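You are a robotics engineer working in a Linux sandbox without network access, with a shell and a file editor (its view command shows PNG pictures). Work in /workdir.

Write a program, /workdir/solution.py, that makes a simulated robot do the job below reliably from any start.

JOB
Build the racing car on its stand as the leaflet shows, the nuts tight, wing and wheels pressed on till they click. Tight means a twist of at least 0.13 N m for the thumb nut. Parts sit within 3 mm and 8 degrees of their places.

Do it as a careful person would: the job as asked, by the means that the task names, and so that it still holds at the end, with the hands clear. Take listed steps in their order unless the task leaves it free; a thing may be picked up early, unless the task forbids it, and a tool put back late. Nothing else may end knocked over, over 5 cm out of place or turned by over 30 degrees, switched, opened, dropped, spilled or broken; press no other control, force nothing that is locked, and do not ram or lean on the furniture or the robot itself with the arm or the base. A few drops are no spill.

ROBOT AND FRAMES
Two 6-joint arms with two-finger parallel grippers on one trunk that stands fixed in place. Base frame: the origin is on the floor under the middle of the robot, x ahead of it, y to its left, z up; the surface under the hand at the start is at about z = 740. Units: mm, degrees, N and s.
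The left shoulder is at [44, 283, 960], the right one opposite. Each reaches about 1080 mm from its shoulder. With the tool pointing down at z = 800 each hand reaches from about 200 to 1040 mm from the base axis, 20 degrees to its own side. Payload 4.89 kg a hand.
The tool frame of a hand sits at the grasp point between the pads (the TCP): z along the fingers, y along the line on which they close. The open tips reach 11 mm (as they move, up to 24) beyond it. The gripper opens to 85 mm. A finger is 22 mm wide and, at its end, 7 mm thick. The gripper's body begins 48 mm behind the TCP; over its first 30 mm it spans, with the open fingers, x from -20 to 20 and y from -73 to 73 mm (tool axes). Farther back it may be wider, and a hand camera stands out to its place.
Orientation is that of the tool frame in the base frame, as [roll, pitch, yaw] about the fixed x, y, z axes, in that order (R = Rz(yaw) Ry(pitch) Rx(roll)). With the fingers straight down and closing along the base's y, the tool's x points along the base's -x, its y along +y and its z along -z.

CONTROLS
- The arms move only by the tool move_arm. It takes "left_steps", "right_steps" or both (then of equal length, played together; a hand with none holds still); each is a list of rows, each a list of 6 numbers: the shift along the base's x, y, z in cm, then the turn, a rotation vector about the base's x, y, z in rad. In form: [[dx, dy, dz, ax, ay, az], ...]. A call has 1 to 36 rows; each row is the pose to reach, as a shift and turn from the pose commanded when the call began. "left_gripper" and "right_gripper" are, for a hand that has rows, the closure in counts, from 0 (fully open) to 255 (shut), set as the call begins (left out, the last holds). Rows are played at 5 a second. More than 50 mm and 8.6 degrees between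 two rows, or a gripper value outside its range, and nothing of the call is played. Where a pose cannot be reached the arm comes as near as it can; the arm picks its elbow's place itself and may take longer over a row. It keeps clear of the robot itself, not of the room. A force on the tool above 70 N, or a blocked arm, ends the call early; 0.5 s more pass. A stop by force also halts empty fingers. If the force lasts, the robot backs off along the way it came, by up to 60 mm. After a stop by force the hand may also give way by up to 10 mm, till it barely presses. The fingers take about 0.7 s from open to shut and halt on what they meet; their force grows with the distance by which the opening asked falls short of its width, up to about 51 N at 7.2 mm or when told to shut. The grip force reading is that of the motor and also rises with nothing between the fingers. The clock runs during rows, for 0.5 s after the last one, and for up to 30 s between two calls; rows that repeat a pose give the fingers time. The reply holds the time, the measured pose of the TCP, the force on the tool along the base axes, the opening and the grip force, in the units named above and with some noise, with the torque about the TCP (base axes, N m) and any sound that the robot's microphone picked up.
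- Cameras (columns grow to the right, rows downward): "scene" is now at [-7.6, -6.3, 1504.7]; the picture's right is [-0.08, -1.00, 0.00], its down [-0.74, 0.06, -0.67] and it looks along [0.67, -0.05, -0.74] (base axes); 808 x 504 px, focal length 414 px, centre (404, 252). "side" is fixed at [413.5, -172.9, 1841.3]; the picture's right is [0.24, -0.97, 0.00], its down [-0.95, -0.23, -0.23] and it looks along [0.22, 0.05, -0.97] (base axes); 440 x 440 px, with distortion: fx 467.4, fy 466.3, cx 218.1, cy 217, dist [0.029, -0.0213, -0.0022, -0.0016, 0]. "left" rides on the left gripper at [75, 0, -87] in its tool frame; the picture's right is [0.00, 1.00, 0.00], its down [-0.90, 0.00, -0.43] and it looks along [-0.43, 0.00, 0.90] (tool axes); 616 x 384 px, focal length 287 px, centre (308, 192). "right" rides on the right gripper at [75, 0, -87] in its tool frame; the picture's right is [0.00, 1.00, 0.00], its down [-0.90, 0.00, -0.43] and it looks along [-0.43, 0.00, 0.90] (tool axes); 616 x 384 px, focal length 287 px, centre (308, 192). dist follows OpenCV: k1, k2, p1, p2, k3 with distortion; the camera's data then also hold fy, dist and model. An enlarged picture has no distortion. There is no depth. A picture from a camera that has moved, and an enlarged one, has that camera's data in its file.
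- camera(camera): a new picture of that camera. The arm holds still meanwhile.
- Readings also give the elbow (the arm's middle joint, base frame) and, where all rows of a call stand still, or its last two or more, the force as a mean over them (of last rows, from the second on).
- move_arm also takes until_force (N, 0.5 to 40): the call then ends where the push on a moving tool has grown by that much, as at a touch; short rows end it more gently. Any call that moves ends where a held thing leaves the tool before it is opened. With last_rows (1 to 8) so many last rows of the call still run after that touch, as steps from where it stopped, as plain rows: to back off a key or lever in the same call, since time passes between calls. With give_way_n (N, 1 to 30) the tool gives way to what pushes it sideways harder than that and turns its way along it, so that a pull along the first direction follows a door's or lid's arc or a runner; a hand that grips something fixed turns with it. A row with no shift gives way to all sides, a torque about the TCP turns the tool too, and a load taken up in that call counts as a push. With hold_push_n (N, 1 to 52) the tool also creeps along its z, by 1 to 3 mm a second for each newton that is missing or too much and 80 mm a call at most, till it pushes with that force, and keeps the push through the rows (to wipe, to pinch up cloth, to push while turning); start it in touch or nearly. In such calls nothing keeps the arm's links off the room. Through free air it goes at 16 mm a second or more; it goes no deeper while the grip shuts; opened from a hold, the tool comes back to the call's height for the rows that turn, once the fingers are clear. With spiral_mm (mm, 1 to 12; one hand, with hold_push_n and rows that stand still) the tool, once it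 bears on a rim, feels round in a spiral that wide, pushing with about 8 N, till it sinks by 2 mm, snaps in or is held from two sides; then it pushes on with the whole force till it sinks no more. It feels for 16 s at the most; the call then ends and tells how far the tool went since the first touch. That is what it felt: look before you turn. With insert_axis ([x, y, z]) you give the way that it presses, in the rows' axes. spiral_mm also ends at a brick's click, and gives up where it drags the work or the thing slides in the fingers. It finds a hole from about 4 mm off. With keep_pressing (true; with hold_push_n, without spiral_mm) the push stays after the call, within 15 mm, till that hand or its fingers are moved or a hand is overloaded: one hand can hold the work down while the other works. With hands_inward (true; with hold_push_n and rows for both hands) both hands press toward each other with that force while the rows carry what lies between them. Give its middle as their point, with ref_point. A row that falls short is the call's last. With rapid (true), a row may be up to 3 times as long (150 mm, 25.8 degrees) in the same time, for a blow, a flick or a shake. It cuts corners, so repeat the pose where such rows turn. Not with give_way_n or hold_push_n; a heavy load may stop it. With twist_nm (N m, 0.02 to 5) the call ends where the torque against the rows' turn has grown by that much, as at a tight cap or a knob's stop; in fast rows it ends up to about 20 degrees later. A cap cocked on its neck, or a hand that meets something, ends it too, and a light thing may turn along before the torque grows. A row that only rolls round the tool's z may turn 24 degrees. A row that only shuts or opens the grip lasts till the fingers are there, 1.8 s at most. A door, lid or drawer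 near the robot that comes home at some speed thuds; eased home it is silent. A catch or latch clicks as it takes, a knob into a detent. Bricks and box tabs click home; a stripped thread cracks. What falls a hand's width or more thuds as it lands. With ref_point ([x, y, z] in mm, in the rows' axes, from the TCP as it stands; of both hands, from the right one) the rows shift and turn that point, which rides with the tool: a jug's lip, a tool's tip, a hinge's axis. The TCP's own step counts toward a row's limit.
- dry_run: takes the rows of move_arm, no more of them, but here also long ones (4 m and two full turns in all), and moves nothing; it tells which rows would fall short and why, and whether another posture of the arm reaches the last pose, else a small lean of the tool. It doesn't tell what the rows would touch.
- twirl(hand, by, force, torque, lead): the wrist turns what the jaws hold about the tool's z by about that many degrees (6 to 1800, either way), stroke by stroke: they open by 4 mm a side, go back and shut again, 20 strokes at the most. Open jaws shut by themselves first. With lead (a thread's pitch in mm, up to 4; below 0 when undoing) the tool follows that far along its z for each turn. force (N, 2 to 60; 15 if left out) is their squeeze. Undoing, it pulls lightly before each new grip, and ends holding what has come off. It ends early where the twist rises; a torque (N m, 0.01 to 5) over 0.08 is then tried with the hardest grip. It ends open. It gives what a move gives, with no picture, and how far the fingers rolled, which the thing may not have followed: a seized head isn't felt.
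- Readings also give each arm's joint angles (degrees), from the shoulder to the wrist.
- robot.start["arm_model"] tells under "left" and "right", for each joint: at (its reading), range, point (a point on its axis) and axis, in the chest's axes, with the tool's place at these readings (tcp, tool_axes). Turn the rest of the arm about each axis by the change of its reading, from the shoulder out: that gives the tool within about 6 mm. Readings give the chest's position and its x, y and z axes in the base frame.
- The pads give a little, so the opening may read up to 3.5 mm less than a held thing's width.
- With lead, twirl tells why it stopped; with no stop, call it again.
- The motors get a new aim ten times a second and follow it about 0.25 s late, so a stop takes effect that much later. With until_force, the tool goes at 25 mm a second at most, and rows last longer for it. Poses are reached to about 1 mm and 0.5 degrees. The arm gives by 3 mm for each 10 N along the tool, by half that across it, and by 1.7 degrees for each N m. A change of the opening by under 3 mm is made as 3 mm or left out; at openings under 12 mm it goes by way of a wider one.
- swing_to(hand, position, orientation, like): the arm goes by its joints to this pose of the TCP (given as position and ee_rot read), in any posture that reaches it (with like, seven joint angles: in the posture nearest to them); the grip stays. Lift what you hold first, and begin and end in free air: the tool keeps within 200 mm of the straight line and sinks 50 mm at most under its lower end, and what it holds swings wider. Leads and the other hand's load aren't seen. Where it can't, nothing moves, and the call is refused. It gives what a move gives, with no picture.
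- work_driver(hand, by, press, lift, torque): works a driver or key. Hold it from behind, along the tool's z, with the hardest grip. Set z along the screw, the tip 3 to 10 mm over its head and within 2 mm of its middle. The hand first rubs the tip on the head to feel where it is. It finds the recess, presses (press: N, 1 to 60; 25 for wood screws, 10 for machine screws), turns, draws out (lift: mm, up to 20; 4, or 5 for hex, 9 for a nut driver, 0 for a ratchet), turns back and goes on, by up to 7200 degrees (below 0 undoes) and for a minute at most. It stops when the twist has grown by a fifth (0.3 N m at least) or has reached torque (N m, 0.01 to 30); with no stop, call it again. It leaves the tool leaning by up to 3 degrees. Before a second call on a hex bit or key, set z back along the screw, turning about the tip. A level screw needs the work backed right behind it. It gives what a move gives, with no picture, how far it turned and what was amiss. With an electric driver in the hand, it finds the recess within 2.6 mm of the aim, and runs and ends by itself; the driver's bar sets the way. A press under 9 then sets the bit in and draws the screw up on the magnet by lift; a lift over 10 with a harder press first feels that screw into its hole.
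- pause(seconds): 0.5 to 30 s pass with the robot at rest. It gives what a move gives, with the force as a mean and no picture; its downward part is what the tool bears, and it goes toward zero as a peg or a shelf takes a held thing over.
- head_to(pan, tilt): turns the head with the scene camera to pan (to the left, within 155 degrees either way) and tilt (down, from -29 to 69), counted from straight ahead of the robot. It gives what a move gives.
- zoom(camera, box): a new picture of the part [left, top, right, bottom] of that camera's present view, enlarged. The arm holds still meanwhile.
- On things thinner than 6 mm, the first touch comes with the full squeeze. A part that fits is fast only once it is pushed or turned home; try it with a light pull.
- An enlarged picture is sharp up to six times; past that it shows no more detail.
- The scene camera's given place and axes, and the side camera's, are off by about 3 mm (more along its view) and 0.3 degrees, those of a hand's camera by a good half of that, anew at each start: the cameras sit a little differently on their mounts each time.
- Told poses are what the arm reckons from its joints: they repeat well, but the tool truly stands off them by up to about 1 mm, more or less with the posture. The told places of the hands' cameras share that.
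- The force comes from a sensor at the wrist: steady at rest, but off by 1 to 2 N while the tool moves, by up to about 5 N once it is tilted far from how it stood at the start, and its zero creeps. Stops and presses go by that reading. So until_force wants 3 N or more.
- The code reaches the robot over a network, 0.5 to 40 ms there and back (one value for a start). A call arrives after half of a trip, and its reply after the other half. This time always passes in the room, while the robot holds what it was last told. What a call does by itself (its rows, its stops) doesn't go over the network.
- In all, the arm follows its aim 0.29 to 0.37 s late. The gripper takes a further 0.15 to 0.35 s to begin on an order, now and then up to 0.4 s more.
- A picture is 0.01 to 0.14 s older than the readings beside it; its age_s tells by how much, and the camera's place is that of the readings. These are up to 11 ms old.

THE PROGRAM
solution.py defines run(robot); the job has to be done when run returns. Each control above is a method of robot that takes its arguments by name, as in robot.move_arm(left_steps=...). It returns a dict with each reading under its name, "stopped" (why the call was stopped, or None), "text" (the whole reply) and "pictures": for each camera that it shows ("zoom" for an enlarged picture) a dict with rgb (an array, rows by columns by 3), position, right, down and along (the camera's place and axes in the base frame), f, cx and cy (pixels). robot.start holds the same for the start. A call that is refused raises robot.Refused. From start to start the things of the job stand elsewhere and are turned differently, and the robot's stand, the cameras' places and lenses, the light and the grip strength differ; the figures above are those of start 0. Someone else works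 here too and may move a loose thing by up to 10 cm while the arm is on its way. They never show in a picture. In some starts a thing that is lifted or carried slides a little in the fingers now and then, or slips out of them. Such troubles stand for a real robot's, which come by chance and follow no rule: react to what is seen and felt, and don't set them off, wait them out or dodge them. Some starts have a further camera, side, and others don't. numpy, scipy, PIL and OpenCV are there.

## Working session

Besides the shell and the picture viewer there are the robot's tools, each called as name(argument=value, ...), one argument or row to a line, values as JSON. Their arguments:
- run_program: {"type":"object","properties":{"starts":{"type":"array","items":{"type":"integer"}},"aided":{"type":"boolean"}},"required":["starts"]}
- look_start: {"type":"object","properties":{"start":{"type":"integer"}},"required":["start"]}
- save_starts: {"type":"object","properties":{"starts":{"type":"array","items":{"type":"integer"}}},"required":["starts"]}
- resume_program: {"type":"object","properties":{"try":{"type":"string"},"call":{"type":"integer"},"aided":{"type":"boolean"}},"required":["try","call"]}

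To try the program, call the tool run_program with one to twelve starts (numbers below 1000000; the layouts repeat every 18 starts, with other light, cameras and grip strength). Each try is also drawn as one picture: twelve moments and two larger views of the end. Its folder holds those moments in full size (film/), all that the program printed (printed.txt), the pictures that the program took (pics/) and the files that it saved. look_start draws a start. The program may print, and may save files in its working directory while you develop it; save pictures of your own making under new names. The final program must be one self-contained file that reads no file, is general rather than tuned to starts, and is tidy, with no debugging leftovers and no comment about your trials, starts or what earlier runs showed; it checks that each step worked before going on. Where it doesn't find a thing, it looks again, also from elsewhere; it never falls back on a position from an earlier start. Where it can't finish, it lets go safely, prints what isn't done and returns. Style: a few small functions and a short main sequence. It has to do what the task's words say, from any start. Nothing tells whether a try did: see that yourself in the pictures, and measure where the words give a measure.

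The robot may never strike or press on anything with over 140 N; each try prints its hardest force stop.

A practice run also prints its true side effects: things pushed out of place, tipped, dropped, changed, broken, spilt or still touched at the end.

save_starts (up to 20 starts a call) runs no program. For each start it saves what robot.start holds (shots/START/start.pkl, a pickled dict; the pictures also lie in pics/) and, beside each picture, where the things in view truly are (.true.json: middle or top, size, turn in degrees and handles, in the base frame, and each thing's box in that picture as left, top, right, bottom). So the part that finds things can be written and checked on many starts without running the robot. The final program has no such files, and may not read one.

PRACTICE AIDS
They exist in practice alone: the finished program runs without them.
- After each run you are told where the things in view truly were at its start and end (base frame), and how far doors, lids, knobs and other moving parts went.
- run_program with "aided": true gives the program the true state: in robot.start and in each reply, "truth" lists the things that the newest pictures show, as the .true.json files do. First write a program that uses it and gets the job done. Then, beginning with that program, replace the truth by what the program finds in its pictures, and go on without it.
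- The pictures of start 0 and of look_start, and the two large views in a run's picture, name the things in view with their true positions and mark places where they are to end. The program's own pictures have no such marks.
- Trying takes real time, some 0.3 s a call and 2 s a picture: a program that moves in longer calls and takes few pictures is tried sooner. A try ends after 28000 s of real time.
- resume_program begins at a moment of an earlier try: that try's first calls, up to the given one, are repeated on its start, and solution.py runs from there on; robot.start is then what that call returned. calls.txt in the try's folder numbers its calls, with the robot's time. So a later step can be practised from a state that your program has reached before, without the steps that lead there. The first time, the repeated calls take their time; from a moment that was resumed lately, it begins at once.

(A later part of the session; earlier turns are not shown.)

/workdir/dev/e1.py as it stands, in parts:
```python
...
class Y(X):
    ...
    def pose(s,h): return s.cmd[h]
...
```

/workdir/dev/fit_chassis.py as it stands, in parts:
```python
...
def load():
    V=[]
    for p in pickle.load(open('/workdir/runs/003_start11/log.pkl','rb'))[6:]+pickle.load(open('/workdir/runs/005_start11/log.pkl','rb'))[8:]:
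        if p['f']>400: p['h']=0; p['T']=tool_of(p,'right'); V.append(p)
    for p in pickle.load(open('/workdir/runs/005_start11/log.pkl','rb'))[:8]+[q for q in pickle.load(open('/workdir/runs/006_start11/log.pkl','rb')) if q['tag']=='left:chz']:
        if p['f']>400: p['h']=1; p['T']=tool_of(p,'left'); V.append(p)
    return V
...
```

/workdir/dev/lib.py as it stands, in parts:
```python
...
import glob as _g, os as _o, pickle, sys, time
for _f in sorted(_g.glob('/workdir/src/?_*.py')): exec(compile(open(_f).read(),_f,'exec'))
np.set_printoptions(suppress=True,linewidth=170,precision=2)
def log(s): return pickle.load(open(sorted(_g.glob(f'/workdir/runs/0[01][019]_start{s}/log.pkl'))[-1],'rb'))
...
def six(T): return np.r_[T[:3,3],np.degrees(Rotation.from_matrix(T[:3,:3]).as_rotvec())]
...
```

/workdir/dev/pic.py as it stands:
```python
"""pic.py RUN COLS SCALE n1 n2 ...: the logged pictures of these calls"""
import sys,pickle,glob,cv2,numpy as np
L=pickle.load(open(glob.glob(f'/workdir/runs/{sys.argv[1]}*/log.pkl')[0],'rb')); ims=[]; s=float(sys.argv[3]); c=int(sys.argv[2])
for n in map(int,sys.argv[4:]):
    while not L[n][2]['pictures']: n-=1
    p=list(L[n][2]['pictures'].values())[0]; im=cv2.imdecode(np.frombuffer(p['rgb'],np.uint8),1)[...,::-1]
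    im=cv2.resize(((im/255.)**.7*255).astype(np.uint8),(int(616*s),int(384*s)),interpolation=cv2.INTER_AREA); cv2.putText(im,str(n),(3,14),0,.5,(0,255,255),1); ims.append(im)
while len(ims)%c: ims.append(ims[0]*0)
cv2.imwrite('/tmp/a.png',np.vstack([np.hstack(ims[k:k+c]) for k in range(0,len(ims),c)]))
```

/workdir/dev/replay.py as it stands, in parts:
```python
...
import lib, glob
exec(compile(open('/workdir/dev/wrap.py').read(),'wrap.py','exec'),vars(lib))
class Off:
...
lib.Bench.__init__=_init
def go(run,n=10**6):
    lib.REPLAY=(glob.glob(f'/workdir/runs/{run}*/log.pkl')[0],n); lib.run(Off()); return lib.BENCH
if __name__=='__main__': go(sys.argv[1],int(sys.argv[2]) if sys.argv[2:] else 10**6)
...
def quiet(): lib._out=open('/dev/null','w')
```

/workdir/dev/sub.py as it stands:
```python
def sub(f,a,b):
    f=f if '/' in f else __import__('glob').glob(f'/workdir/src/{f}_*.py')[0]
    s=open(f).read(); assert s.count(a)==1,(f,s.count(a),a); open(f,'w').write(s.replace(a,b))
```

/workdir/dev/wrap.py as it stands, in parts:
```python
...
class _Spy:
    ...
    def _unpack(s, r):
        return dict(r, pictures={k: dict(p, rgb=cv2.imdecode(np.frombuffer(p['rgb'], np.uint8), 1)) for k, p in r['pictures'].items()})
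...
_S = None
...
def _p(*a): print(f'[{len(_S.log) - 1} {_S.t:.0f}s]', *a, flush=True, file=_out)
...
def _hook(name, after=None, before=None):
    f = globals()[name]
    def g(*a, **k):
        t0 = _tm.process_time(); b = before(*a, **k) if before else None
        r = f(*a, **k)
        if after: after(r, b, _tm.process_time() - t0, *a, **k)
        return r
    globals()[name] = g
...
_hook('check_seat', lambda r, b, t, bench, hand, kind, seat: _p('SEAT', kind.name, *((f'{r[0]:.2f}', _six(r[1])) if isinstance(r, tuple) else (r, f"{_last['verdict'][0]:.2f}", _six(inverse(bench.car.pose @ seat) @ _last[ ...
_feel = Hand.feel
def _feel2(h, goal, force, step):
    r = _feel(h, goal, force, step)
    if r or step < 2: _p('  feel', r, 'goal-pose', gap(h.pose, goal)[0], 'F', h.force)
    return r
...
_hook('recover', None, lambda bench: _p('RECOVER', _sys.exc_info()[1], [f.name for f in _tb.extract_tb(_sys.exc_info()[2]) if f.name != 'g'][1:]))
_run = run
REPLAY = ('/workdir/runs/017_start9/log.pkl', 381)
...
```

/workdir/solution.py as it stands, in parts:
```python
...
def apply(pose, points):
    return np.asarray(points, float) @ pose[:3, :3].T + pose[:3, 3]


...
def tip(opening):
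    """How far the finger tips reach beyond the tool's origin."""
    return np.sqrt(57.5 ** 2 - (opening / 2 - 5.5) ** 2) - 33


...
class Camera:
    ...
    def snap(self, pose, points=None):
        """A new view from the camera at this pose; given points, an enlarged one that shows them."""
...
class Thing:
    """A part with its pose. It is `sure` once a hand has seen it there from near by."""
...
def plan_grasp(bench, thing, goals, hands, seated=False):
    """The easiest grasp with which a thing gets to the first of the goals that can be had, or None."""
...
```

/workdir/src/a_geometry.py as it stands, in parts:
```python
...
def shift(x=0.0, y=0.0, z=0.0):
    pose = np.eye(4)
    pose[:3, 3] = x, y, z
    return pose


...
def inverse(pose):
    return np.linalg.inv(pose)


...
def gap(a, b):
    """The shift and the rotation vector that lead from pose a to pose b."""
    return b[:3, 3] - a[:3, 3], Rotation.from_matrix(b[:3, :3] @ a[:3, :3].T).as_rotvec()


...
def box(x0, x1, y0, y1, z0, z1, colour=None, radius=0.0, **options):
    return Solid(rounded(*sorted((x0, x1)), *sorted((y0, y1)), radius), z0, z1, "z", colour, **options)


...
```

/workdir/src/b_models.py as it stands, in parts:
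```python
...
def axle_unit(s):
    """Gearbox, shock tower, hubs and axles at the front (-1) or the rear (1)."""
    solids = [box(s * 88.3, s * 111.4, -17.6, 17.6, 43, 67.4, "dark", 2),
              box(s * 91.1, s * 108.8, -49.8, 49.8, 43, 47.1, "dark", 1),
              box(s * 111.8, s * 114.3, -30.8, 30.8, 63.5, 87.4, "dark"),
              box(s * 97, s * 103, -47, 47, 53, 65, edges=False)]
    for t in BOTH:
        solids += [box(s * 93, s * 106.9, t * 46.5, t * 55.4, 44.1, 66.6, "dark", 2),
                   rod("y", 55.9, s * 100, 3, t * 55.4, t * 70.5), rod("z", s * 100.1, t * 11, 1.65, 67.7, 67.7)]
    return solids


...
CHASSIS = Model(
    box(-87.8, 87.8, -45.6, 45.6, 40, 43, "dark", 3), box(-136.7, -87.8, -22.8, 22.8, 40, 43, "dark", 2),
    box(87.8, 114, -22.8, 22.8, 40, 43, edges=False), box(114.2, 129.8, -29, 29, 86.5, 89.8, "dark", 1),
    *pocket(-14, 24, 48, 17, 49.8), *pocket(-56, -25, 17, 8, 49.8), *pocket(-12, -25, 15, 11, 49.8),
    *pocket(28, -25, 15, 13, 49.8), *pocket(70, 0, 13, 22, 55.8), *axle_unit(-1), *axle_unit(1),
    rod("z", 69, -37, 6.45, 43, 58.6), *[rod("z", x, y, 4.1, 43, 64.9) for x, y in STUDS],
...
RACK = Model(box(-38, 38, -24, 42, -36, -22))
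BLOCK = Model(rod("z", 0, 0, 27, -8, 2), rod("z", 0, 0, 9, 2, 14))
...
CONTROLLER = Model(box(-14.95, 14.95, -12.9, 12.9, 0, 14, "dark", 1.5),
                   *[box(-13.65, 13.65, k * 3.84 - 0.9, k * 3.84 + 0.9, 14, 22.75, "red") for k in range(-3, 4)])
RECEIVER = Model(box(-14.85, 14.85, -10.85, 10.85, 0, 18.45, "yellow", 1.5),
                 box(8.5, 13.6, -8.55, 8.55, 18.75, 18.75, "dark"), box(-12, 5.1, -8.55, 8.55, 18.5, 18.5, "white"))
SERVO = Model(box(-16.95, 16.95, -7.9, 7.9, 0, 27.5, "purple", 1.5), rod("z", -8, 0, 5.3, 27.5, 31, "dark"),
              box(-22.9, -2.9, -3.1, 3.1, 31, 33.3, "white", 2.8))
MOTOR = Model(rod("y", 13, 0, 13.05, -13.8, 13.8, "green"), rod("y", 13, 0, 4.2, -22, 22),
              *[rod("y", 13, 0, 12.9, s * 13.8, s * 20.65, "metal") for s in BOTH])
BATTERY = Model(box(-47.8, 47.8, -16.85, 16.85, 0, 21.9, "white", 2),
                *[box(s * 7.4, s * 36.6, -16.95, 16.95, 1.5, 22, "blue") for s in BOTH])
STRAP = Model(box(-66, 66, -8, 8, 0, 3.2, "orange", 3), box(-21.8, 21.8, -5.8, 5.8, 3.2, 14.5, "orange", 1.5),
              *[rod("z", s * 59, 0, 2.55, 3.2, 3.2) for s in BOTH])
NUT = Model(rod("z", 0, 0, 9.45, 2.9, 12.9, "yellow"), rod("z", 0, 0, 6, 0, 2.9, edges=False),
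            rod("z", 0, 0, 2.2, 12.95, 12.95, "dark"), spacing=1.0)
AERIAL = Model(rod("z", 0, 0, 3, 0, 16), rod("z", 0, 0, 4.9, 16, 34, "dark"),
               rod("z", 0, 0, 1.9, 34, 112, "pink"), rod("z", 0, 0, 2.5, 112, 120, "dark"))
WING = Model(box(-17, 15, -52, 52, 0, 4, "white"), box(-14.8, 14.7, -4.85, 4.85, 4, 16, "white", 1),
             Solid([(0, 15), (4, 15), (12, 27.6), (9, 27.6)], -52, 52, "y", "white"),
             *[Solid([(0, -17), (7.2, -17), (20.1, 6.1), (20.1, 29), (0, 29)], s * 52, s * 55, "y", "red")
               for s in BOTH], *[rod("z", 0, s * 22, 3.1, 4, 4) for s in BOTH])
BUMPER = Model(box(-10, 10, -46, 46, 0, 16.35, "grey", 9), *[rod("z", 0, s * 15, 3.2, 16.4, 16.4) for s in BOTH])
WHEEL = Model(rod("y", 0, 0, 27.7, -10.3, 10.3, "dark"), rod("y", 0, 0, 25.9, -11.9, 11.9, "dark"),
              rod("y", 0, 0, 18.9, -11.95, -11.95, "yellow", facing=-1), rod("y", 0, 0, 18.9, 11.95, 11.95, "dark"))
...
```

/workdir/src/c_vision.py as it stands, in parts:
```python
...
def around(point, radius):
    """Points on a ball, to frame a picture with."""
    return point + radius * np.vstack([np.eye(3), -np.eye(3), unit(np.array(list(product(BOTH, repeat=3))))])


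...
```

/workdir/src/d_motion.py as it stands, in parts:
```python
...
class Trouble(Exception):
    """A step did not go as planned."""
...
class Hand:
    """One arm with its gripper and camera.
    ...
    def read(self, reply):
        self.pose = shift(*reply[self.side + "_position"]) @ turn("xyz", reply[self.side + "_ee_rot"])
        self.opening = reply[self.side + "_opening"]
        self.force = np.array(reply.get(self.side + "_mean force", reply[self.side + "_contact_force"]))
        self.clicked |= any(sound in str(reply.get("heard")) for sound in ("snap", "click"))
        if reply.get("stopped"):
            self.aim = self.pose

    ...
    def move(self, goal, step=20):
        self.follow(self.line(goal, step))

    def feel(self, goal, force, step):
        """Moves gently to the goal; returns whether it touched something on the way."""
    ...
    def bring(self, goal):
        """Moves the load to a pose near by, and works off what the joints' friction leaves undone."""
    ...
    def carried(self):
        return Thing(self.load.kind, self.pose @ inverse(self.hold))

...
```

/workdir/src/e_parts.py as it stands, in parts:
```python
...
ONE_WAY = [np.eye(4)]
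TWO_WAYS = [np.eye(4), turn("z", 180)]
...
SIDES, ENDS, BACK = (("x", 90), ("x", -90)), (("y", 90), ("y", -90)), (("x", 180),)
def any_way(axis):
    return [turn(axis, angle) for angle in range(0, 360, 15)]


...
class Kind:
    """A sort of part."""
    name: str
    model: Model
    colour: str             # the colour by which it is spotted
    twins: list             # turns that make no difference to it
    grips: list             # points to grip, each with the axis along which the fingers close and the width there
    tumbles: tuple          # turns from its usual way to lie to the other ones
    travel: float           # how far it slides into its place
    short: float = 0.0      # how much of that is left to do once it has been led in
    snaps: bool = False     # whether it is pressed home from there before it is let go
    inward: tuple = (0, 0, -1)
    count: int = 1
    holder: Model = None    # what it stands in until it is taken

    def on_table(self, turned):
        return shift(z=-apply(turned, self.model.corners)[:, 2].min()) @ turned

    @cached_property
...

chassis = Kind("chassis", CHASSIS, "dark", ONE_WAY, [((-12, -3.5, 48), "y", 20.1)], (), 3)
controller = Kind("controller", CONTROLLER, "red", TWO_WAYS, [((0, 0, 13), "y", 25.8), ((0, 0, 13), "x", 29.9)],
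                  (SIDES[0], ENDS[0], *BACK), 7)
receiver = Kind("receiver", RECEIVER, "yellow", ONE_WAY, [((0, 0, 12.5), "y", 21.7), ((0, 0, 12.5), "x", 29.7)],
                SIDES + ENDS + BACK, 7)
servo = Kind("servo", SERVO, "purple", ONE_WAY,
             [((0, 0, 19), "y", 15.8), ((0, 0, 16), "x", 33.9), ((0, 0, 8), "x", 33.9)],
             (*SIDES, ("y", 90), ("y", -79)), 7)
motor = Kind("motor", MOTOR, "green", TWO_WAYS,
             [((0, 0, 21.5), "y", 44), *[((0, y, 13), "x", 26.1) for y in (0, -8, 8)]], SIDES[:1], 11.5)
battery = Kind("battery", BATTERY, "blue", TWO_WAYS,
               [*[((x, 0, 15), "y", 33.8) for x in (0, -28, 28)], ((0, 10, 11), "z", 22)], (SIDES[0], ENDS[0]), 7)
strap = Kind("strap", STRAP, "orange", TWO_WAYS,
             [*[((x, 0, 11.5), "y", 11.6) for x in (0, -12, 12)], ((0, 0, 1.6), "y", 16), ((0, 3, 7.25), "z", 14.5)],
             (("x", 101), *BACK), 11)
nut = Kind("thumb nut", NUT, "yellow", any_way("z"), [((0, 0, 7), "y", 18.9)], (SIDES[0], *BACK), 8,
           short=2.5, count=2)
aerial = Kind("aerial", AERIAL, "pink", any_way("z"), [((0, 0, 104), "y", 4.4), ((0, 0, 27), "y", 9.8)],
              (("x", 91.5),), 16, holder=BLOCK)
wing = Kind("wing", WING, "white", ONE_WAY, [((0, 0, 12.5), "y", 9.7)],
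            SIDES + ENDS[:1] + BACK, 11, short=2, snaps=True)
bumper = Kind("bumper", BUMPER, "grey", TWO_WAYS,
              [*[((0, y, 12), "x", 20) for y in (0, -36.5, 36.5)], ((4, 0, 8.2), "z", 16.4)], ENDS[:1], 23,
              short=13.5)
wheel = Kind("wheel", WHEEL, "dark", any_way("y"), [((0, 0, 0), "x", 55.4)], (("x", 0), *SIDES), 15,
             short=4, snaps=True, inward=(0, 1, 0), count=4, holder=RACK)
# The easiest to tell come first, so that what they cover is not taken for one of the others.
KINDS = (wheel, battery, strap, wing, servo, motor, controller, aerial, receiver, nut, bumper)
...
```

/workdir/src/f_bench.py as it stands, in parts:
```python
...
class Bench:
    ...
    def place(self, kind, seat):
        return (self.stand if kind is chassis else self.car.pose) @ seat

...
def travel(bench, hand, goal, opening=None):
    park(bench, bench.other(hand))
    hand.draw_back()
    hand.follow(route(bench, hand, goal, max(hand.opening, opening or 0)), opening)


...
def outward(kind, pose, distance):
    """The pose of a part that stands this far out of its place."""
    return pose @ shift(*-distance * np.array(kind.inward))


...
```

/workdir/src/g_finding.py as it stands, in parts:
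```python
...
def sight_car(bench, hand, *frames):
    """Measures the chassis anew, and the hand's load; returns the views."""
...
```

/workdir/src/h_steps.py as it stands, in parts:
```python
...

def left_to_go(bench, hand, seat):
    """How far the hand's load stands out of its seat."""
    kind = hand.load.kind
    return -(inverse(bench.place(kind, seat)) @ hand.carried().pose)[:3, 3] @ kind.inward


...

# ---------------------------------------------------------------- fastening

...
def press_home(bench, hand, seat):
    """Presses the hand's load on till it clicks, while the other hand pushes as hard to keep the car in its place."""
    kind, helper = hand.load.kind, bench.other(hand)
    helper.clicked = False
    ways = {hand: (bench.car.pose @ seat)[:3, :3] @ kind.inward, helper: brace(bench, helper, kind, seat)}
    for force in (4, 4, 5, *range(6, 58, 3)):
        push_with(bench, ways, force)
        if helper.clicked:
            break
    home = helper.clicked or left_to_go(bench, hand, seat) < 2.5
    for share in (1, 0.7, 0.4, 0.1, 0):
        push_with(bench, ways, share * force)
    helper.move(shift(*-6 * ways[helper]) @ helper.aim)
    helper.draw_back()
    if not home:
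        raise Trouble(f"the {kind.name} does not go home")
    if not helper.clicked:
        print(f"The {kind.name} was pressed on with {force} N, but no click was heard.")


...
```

```bash
cd /workdir && awk -F'[][ ]' '$2>=381' runs/020_start9/log.txt | grep -v 'spot' | cut -c1-230 | head -22; cd dev; python3 pic.py 020_start9 2 1 385 387 390 392 410 412
```

```text
[381 923s]   feel False goal-pose [ 0.34 -0.56 -0.4 ] F [ 0.4 -0.5  1.3]
[382 954s] idle [ 0.7  -0.43 -0.61] now [ 0.64 -0.72  0.89]
[387 960s] held [586.5 -35.5 826.9] 20.1 F [-0.28 -0.13  1.06] [('front bumper', [586.0, 9.0, 805.0], 90.0, 0), ('car chassis', [711.0, 10.0, 810.0], -90.0, 0)]
[392 964s] open24 [586.4 -35.6 826.7] 23.7 F [-0.97 -0.59  0.57] [('front bumper', [588.0, 9.0, 803.0], 89.0, 3), ('car chassis', [713.0, 10.0, 811.0], -89.0, 0)]
[397 967s] up2 [586.8 -35.4 828.2] 23.7 F [-0.5  -0.08 -1.13] [('front bumper', [589.0, 9.0, 803.0], 89.0, 4), ('car chassis', [713.0, 10.0, 811.0], -89.0, 0)]
[402 970s] up4 [586.9 -35.5 830. ] 23.7 F [ 0.47  0.32 -1.4 ] [('front bumper', [589.0, 9.0, 805.0], 89.0, 4), ('car chassis', [714.0, 10.0, 811.0], -89.0, 1)]
[407 974s] up6 [587.2 -35.5 832.3] 23.7 F [ 1.27  0.51 -2.02] [('front bumper', [589.0, 9.0, 807.0], 89.0, 5), ('car chassis', [714.0, 10.0, 812.0], -89.0, 1)]
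[412 977s] up8 [587.4 -35.3 833.4] 23.7 F [ 1.11  0.52 -1.8 ] [('front bumper', [589.0, 9.0, 809.0], 89.0, 5), ('car chassis', [714.0, 10.0, 812.0], -89.0, 2)]
[417 980s] up [586.7 -35.5 837.8] 23.7 F [ 1.02  0.31 -2.17] [('front bumper', [589.0, 9.0, 813.0], 89.0, 5), ('car chassis', [713.0, 10.0, 814.0], -90.0, 3)]
[422 983s] up [587.3 -35.2 842. ] 24.0 F [ 1.63  0.74 -2.13] [('front bumper', [589.0, 9.0, 818.0], 89.0, 6), ('car chassis', [714.0, 10.0, 815.0], -90.0, 5)]
[427 986s] up [587.7 -35.3 845.8] 23.7 F [ 1.28  0.26 -2.26] [('front bumper', [589.0, 9.0, 821.0], 89.0, 7), ('car chassis', [714.0, 9.0, 817.0], -90.0, 6)]
[432 990s] up [586.7 -35.2 849.9] 24.0 F [ 1.73  0.71 -2.77] [('front bumper', [588.0, 9.0, 826.0], 89.0, 8), ('car chassis', [713.0, 9.0, 818.0], -90.0, 7)]
[437 993s] up [587. -35. 854.] 24.0 F [ 1.73  0.34 -2.72] [('front bumper', [589.0, 9.0, 830.0], 89.0, 10), ('car chassis', [713.0, 9.0, 820.0], -90.0, 8)]
[437 993s] Traceback (most recent call last):
SystemExit: done
[437 993s] END real 186 cpu 48
```

View /tmp/a.png

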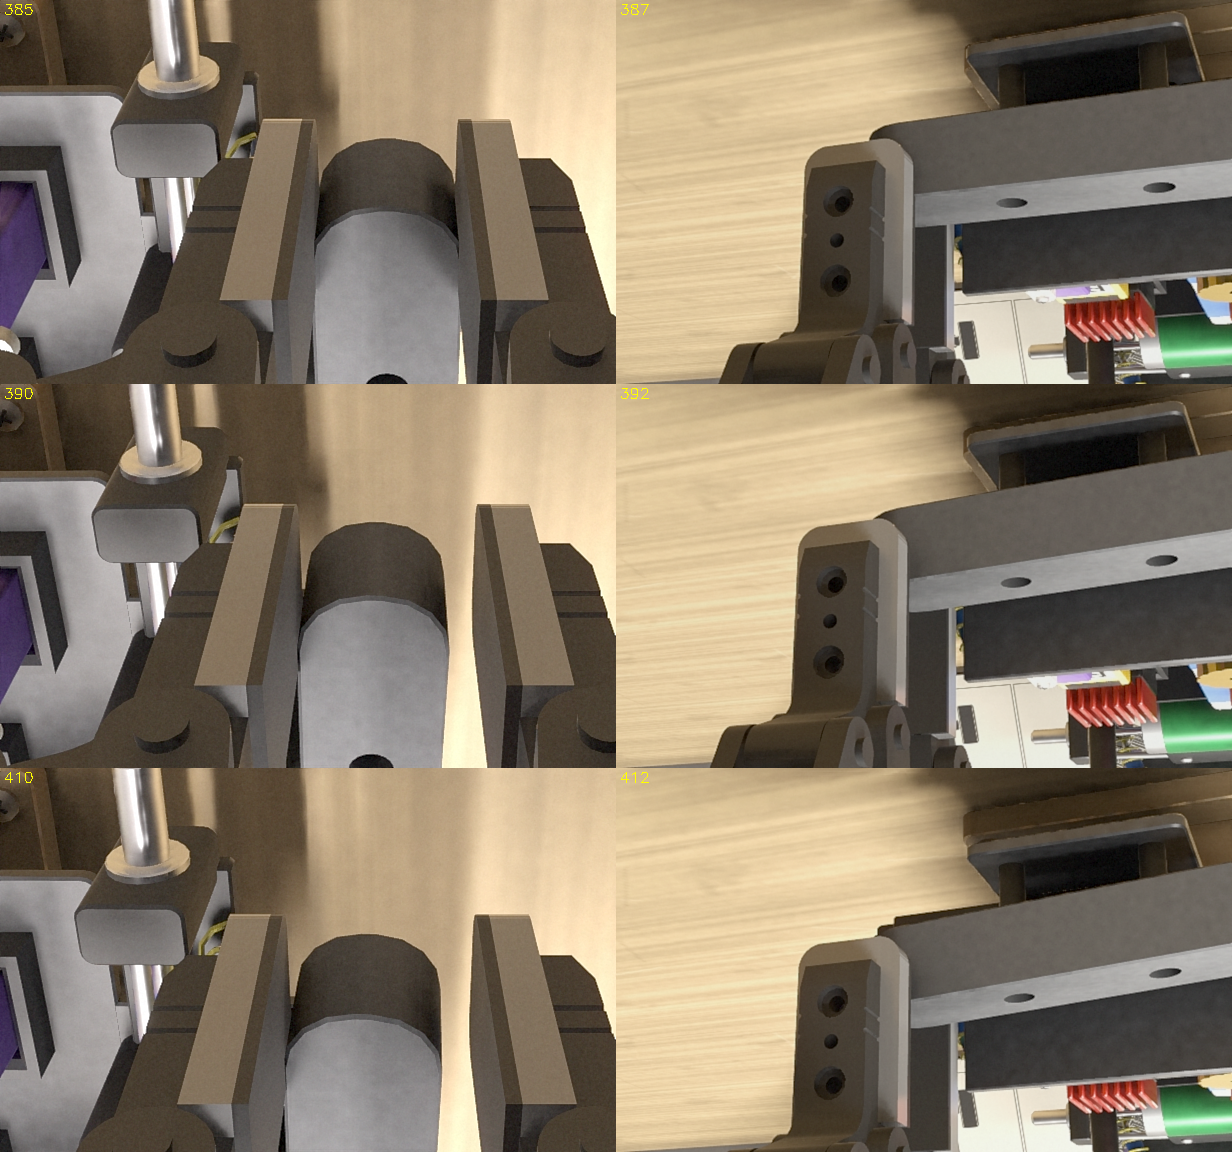

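```bash
cd /workdir; cd dev && export OMP_NUM_THREADS=1 && cat > t6.py <<'E'
from replay import *
import lib
quiet()
cur={}
_ins=lib.insert
def ins(bench,hand,seat):
    cur['s']=(bench,seat)
    try: return _ins(bench,hand,seat)
    finally: cur.clear()
lib.insert=ins
def rel(h):
    bench,seat=cur['s']; T=inverse(bench.place(h.load.kind,seat))@h.carried().pose; P=bench.place(h.load.kind,seat)
    return np.r_[h.carried().pose[:3,3]-P[:3,3], np.degrees(gap(P,h.carried().pose)[1])]
_f=lib.Hand.feel
def f(h,goal,force,step):
    a=rel(h) if cur else None
    r=_f(h,goal,force,step)
    if cur: print(len(lib._S.log)-1,h.load.kind.name[:8],h.side[0],'before',a[:2],'after',rel(h),r)
    return r
lib.Hand.feel=f
go(sys.argv[1],int(sys.argv[2]))
E
(python3 t6.py 019_start9 485 2>&1 | grep before > /tmp/o1 &  python3 t6.py 017_start9 382 2>&1 | grep before | tail -2 > /tmp/o2; wait); cat /tmp/o1 /tmp/o2
```

```text
102 controll r before [-0.35  0.15] after [ 0.25  0.25  4.88 -0.05  0.12  0.03] True
109 controll r before [-0.18  0.12] after [ 0.02  0.02  4.62 -0.24 -0.11  0.08] True
118 controll r before [-0.2  -0.73] after [ 0.1  -0.33 -0.52  0.16 -0.13  0.2 ] False
139 receiver r before [-0.42  0.05] after [-0.22  0.21  0.02  0.22  0.28 -0.15] False
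160 servo r before [-0.39 -0.61] after [ 0.11 -0.31  0.01  0.11 -0.03 -0.01] False
178 motor r before [-0.16  0.11] after [-0.16 -0.19  0.31  0.27 -0.22 -0.07] False
197 battery l before [0.09 0.2 ] after [ 0.35  0.   -0.23  0.1   0.05  0.3 ] False
218 strap l before [ 0.35 -0.63] after [-0.35  0.17 -0.03  0.3   0.08  0.04] False
240 thumb nu r before [-0.45 -0.29] after [ 0.17 -0.24  4.58 -0.04 -0.01 -0.06] True
266 thumb nu r before [-0.66  0.2 ] after [-0.08  0.24  4.85  0.02  0.11  0.27] True
294 aerial r before [-0.41  0.01] after [ 0.39  0.11  0.44  0.02 -0.23  0.05] False
315 wing r before [0.41 0.45] after [-0.19  0.25  9.2   0.14  0.13  0.19] True
324 wing r before [ 0.11 -0.21] after [-0.19 -0.31  1.31  0.07 -0.11  0.23] False
372 bumper r before [ 0.48 -0.06] after [ 0.22  0.14 22.71  0.14  0.12 -0.17] True
381 bumper r before [ 0.27 -0.64] after [-0.48  0.61 17.01  0.14 -0.12 -0.32] True
390 bumper r before [0.43 0.88] after [-0.23  0.68 20.6   0.13 -0.11 -0.03] True
399 bumper r before [-0.73 -0.84] after [-0.63 -0.84 23.62  0.12 -0.31  0.  ] True
408 bumper r before [ 0.81 -0.36] after [ 1.03 -0.26 23.27  0.15 -0.28 -0.01] True
415 bumper r before [-0.52 -0.05] after [-0.32  0.06 22.7   0.32 -0.43 -0.01] True
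424 bumper r before [0.02 0.94] after [-0.38  1.09 22.02 -0.07 -0.18 -0.05] True
433 bumper r before [ 0.04 -1.23] after [-0.16 -1.33 23.76 -0.01 -0.22 -0.09] True
442 bumper r before [ 1.74 -0.09] after [ 1.74 -0.49 23.67 -0.02 -0.28 -0.1 ] True
451 bumper r before [-1.61  0.74] after [-1.41  0.64 23.83 -0.03 -0.27  0.01] True
457 bumper r before [0.89 0.72] after [ 0.82  1.47 23.22 -0.02 -0.32 -0.11] True
466 bumper r before [-0.93 -1.03] after [-0.83 -0.78 23.47 -0.05  0.09 -0.07] True
475 bumper r before [ 1.48 -1.53] after [ 1.38 -1.63 23.87 -0.14  0.08 -0.05] True
484 bumper r before [-1.75  1.56] after [-1.55  1.56 23.91 -0.16  0.09 -0.05] True
372 bumper r before [-0.31 -0.25] after [ 0.05  0.46 22.84  0.11 -0.13 -0.14] True
381 bumper r before [-0.18  0.5 ] after [-0.58  0.6  13.5   0.14 -0.12 -0.22] False
```

```bash
cd /workdir/dev && export OMP_NUM_THREADS=1 && python3 - <<'E'
from sub import sub
sub('b','''        solids += [box(s * 93, s * 106.9, t * 46.5, t * 55.4, 44.1, 66.6, "dark", 2),
''','''        solids += [box(s * 93, s * 106.9, t * 46.5, t * 55.4, 44.1, 66.6, "dark", 2),
                   box(s * 108, s * 111, t * 31, t * 52, 62, 67.4, edges=False),
''')
sub('b','"""Gearbox, shock tower, hubs and axles at','"""Gearbox, tower, hubs, shock absorbers and axles at')
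s=open('/workdir/src/e_parts.py').read()
a=s.index('chassis = Kind('); b=s.index('# The easiest to tell')
s=s[:a]+'''chassis = Kind("chassis", CHASSIS, "dark", ONE_WAY, [((-12, -3.5, 48), "y", 20.1)], (), 3)
controller = Kind("controller", CONTROLLER, "red", TWO_WAYS, [((0, 0, 13), "y", 25.8), ((0, 0, 13), "x", 29.9)],
                  (SIDES[0], ENDS[0], *BACK), 7, push=5.5)
receiver = Kind("receiver", RECEIVER, "yellow", ONE_WAY, [((0, 0, 12.5), "y", 21.7), ((0, 0, 12.5), "x", 29.7)],
                SIDES + ENDS + BACK, 7, push=5.5)
servo = Kind("servo", SERVO, "purple", ONE_WAY,
             [((0, 0, 19), "y", 15.8), ((0, 0, 16), "x", 33.9), ((0, 0, 8), "x", 33.9)],
             (*SIDES, ("y", 90), ("y", -79)), 7, push=5)
motor = Kind("motor", MOTOR, "green", TWO_WAYS,
             [((0, 0, 21.5), "y", 44), *[((0, y, 13), "x", 26.1) for y in (0, -8, 8)]], SIDES[:1], 11.5)
battery = Kind("battery", BATTERY, "blue", TWO_WAYS,
               [*[((x, 0, 15), "y", 33.8) for x in (0, -28, 28)], ((0, 10, 11), "z", 22)], (SIDES[0], ENDS[0]), 7,
               push=5.5)
strap = Kind("strap", STRAP, "orange", TWO_WAYS,
             [*[((x, 0, 11.5), "y", 11.6) for x in (0, -12, 12)], ((0, 0, 1.6), "y", 16), ((0, 3, 7.25), "z", 14.5)],
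             (("x", 101), *BACK), 11, push=4.5)
nut = Kind("thumb nut", NUT, "yellow", any_way("z"), [((0, 0, 7), "y", 18.9)], (SIDES[0], *BACK), 8,
           short=3.7, push=4, count=2)
aerial = Kind("aerial", AERIAL, "pink", any_way("z"), [((0, 0, 104), "y", 4.4), ((0, 0, 27), "y", 9.8)],
              (("x", 91.5),), 16, holder=BLOCK)
wing = Kind("wing", WING, "white", ONE_WAY, [((0, 0, 12.5), "y", 9.7)], SIDES + ENDS[:1] + BACK, 10.2,
            short=2, snaps=True)
bumper = Kind("bumper", BUMPER, "grey", TWO_WAYS,
              [*[((0, y, 13), "x", 20) for y in (0, -36.5, 36.5)], ((4, 0, 8.2), "z", 16.4)], ENDS[:1], 23, short=16.5)
wheel = Kind("wheel", WHEEL, "dark", any_way("y"), [((0, 0, 0), "x", 55.4)], (("x", 0), *SIDES), 15,
             short=4, push=5, snaps=True, inward=(0, 1, 0), count=4, holder=RACK)
'''+s[b:]
s=s.replace('''    snaps: bool = False ''','''    push: float = 3.0       # the force with which it is led in; more would tip the car or twist it in the fingers
    snaps: bool = False ''')
open('/workdir/src/e_parts.py','w').write(s)
s=open('/workdir/src/h_steps.py').read()
a=s.index('def left_to_go'); b=s.index('# ---------------------------------------------------------------- fastening')
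s=s[:a]+'''def off_seat(bench, hand, seat):
    """How far the hand's load stands out of its seat, and its offset to the side."""
    kind = hand.load.kind
    offset = (inverse(bench.place(kind, seat)) @ hand.carried().pose)[:3, 3]
    return -offset @ kind.inward, offset - offset @ kind.inward * np.array(kind.inward)


def insert(bench, hand, seat):
    """Leads the hand's load into its seat. Where it meets the rim, it feels round the spot at which it got deepest."""
    kind = hand.load.kind
    way, across = bench.place(kind, seat)[:3, :3] @ kind.inward, np.linalg.svd([kind.inward])[2][1:].T
    travel(bench, hand, outward(kind, bench.place(kind, seat), kind.travel + 12) @ hand.hold)
    hand.way_out = hand.aim
    centre, least, misses = np.zeros(3), kind.travel, 0
    for _ in range(30):
        sight_car(bench, hand, None, around(hand.carried().middle, kind.model.reach + 12))
        hand.idle_force = hand.force
        aside = centre + 0.35 * np.sqrt(misses) * across @ (np.cos(2.4 * misses), np.sin(2.4 * misses))
        hand.bring(outward(kind, bench.place(kind, seat), kind.travel + 2.5) @ shift(*aside))
        hand.feel(shift(*way * (off_seat(bench, hand, seat)[0] - kind.short + 0.3)) @ hand.aim, kind.push, 1)
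        left, aside = off_seat(bench, hand, seat)
        if left < kind.short + 2:
            return
        centre, least, misses = (aside, left, 0) if left < least - 0.4 else (centre, least, misses + 1)
        hand.move(shift(*way * (left - kind.travel - 8)) @ hand.aim, 4)
    raise Trouble(f"the {kind.name} does not go in")


'''+s[b:]
s=s.replace("left_to_go(bench, hand, seat) < 2.5","off_seat(bench, hand, seat)[0] < 2.5")
open('/workdir/src/h_steps.py','w').write(s)
E
cat >> wrap.py <<'E'
E
python3 - <<'E'
import sys; sys.path.insert(0,'/workdir/dev')
from sub import sub
sub('/workdir/dev/wrap.py',"_feel = Hand.feel\n","_hook('off_seat', lambda r, b, t, *a: _sys._getframe(2).f_code.co_name == 'insert' and r[0] < a[1].load.kind.travel + 1.6 and _p('  left', round(r[0], 2), r[1]))\n_feel = Hand.feel\n")
sub('/workdir/dev/wrap.py',"    if r or step < 2: _p(","    if _sys._getframe(1).f_code.co_name != 'insert' and (r or step < 2): _p(")
E
grep -n "^REPLAY" wrap.py
```

```text
78:REPLAY = ('/workdir/runs/017_start9/log.pkl', 381)
```

```bash
cd /workdir/dev && export OMP_NUM_THREADS=1 && cp ../solution.py /tmp/old_solution.py && python3 - <<'E'
from sub import sub
SNAP='''
def _names(): return {id(v): k for k, v in globals().items() if isinstance(v, (Model, Kind)) and not k.startswith('_')}
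def _dump(b):
    n = _names(); cam = lambda c: (dict(c.first, rgb=np.zeros_like(c.first['rgb'])), c.gains)
    return dict(eye=b.eye, car=b.car.pose, stand=b.stand, fixtures=[(n[id(m)], p) for m, p in b.fixtures], loose=[(n[id(t.kind)], t.pose, t.sure) for t in b.loose],
                fitted=[(n[id(k)], s) for k, s in b.fitted], head=cam(b.head), hands=[(h.mount, h.aim, h.pose, h.opening, cam(h.camera)) for h in b.hands])
def _load(b, d):
    g = globals()
    b.eye, b.car, b.stand = d['eye'], Thing(chassis, d['car'], True), d['stand']
    b.fixtures = [(g[m], p) for m, p in d['fixtures']]; b.loose = [Thing(g[k], p, s) for k, p, s in d['loose']]; b.fitted = [(g[k], s) for k, s in d['fitted']]
    b.head.first, b.head.gains = d['head']
    for h, (h.mount, h.aim, h.pose, h.opening, (h.camera.first, h.camera.gains)) in zip(b.hands, d['hands']): pass
'''
open('snap.py','w').write(SNAP)
s=open('wrap.py').read()
a=s.index('_run = run')
s=s[:a]+SNAP+'''_states = {}
def _save(r, b, t, bench, *a):
    _states[len(_S.log) - 1] = _dump(bench); _p('STATE', len(bench.fitted))
_hook('fit', _save); _hook('clear_stand', _save)
_run = run
REPLAY = None
STATE = None
def run(robot):
    global _S, _out, find_car, clear_stand, STEPS
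    if not type(robot).__name__ == 'Off': _out = open('log.txt', 'w')
    _S = _Spy(robot, _pk.load(open(REPLAY[0], 'rb'))[:REPLAY[1] + 1] if REPLAY else ())
    if STATE:
        state = _pk.load(open(f'/workdir/runs/{STATE[0]}/states.pkl', 'rb'))[STATE[1]]
        if not REPLAY:
            whole = _pk.load(open(f'/workdir/runs/{STATE[0]}/log.pkl', 'rb'))
            _S.start = _S._unpack(whole[0][2]); _S.log = whole[:1] + [(n, a, dict(r, pictures={})) for n, a, r in whole[1:STATE[1] + 1]]
        else:
            _S.log += [(n, a, r) for n, a, r in _S.replay[:STATE[1]]]; _S.replay = _S.replay[STATE[1]:]
        _states[STATE[1]] = state
        find_car, clear_stand, STEPS = lambda bench: _load(bench, state), lambda bench: None, STEPS[len(state['fitted']):]
    t0 = _tm.time()
    try: _run(_S)
    except BaseException: _p(_tb.format_exc()); print(_tb.format_exc()[-300:])
    finally:
        _p('END real', round(_tm.time() - t0), 'cpu', round(_tm.process_time()))
        if not type(robot).__name__ == 'Off': _pk.dump(_S.log, open('log.pkl', 'wb')); _pk.dump(_states, open('states.pkl', 'wb'))
'''
open('wrap.py','w').write(s)
E
cat > /tmp/mk.py <<'E'
import pickle
src=open('/tmp/old_solution.py').read().split('\n_lg = let_go')[0]+open('/workdir/dev/snap.py').read()
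exec(src)
class Off:
    Refused=KeyError
    def __getattr__(s,n): raise SystemExit('end')
_out=open('/dev/null','w'); ST={}
_fit=fit
def fit(bench,*a):
    _fit(bench,*a); ST[len(_S.log)-1]=_dump(bench)
REPLAY=('/workdir/runs/016_start9/log.pkl',355); run(Off())
pickle.dump(ST,open('/workdir/runs/016_start9/states.pkl','wb')); print({k:len(v['fitted']) for k,v in ST.items()})
E
python3 /tmp/mk.py 2>&1 | tail -1
cat > build.py <<'E'
"""build.py [final | RUN CALL | -] [extra files]: concatenates src/*.py into solution.py (practice build unless 'final')"""
import sys, glob
args = sys.argv[1:] or ['-']
text = ''.join(open(f).read() for f in sorted(glob.glob('/workdir/src/?_*.py')))
if args[0] != 'final':
    wrap = open('/workdir/dev/wrap.py').read()
    if args[0] != '-':
        wrap = wrap.replace('STATE = None', f'STATE = ({args[0]!r}, {int(args[1])})'); args = args[1:]
    text += wrap + ''.join(open(f).read() for f in args[1:])
open('/workdir/solution.py', 'w').write(text); compile(text, 's', 'exec'); print('built', sys.argv[1:])
E
python3 - <<'E'
from sub import sub
sub('/workdir/dev/replay.py',"def go(run,n=10**6):\n    lib.REPLAY=","def go(run,n=10**6,state=None):\n    lib.STATE=state and (run,state); lib.REPLAY=")
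E
cat > t4.py <<'E'
from replay import *
import lib
quiet(); b=go('016_start9',355,355)
th=[t for t in b.loose if t.kind is bumper][0]
g=plan_grasp(b,th,[b.place(bumper,shift(-128,0,43))],list(b.hands),True)
print(g and (g.hand.side,apply(g.hold,(0,0,tip(g.width))),six(g.goal@g.hold),six(g.tool)))
E
time python3 t4.py 2>&1 | tail -3; cd ..; python3 dev/build.py 016_start9 355
```

```text
{123: 1, 144: 2, 165: 3, 183: 4, 202: 5, 223: 6, 250: 7, 278: 8, 299: 9, 355: 10}
SystemExit: end of the record

('right', array([ -0. , -43.5,   9.5]), array([ 586.89,  -33.96,  817.32,  127.17, -127.36,   -0.05]), array([ 537.61, -270.14,  773.82,   34.2 ,  176.72,    0.  ]))
built ['016_start9', '355']
real	0m1.241s
user	0m1.157s
sys	0m0.084s
```

resume_program(
  try="016_start9",
  call=355,
  aided=true,
)

```text
start 9: the program ran to its end; ended at 1249 s after 246 calls; force stops 0; side effects: none; picture: runs/021_start9/film.png
truly, at the start (base frame, mm): car battery middle [634.0, 350.0, 751.0], turned -84.0 degrees; finned controller middle [666.0, -203.0, 751.0], turned 9.0 degrees; small receiver middle [722.0, -176.0, 749.0], turned -61.0 degrees; steering servo middle [559.0, -96.0, 757.0], turned 177.0 degrees; car motor middle [570.0, -3.0, 753.0], turned -84.0 degrees; battery strap middle [775.0, 267.0, 747.0], turned -154.0 degrees; front bumper middle [577.0, -286.0, 748.0], turned -22.0 degrees; aerial tube middle [699.0, -279.0, 808.0], turned -77.0 degrees; racing wheel middle [586.0, 262.0, 776.0], turned -1.0 degrees; racing wheel middle [586.0, 194.0, 776.0], turned 180.0 degrees; racing wheel middle [670.0, 261.0, 776.0], turned -1.0 degrees; racing wheel middle [670.0, 193.0, 776.0], turned 180.0 degrees; thumb nut middle [649.0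, -76.0, 746.0], turned -154.0 degrees; thumb nut middle [845.0, -260.0, 746.0], turned -74.0 degrees; rear wing middle [767.0, -83.0, 750.0], turned -24.0 degrees; wheel board middle [627.0, 228.0, 746.0], turned -91.0 degrees
truly, at the end (base frame, mm): car battery middle [632.0, 55.0, 788.0], turned 85.0 degrees; finned controller middle [596.0, 108.0, 780.0], turned -95.0 degrees; small receiver middle [635.0, 104.0, 786.0], turned 85.0 degrees; steering servo middle [679.0, 100.0, 803.0], turned 85.0 degrees; car motor middle [552.0, 86.0, 774.0], turned 85.0 degrees; battery strap middle [630.0, 55.0, 807.0], turned 85.0 degrees; front bumper middle [746.0, 69.0, 808.0], turned -95.0 degrees; aerial tube middle [545.0, 125.0, 819.0], turned 107.0 degrees; racing wheel middle [517.0, 17.0, 768.0], turned -4.0 degrees; racing wheel middle [516.0, -31.0, 767.0], turned -180.0 degrees; racing wheel middle [804.0, 88.0, 752.0], turned 94.0 degrees; racing wheel middle [530.0, 158.0, 768.0], turned -5.0 degrees; thumb nut middle [686.0, 50.0, 821.0], turned 92.0 degrees; thumb nut middle [571.0, 60.0, 798.0], turned 115.0 degrees; rear wing middle [485.0, 93.0, 805.0], turned 85.0 degrees; brown mailer right front ear middle [548.0, 649.0, 741.0], turned to -0.0 degrees (shut 90.0, open 0.0)
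truly, parts that move: brown mailer right front ear turns from 90 (shut) to 0 (open) degrees: -0 at the start, -0 to -0 on the way, -0 at the end
The right arm met something.
The wheel was pressed on with 57 N, but no click was heard.
The wheel is no longer where it was.
The left arm met something.
The wheel is no longer where it was.
The left arm met something.
The left arm met something.
Stopped because the left arm met something. Not fitted: wheel, wheel.
```

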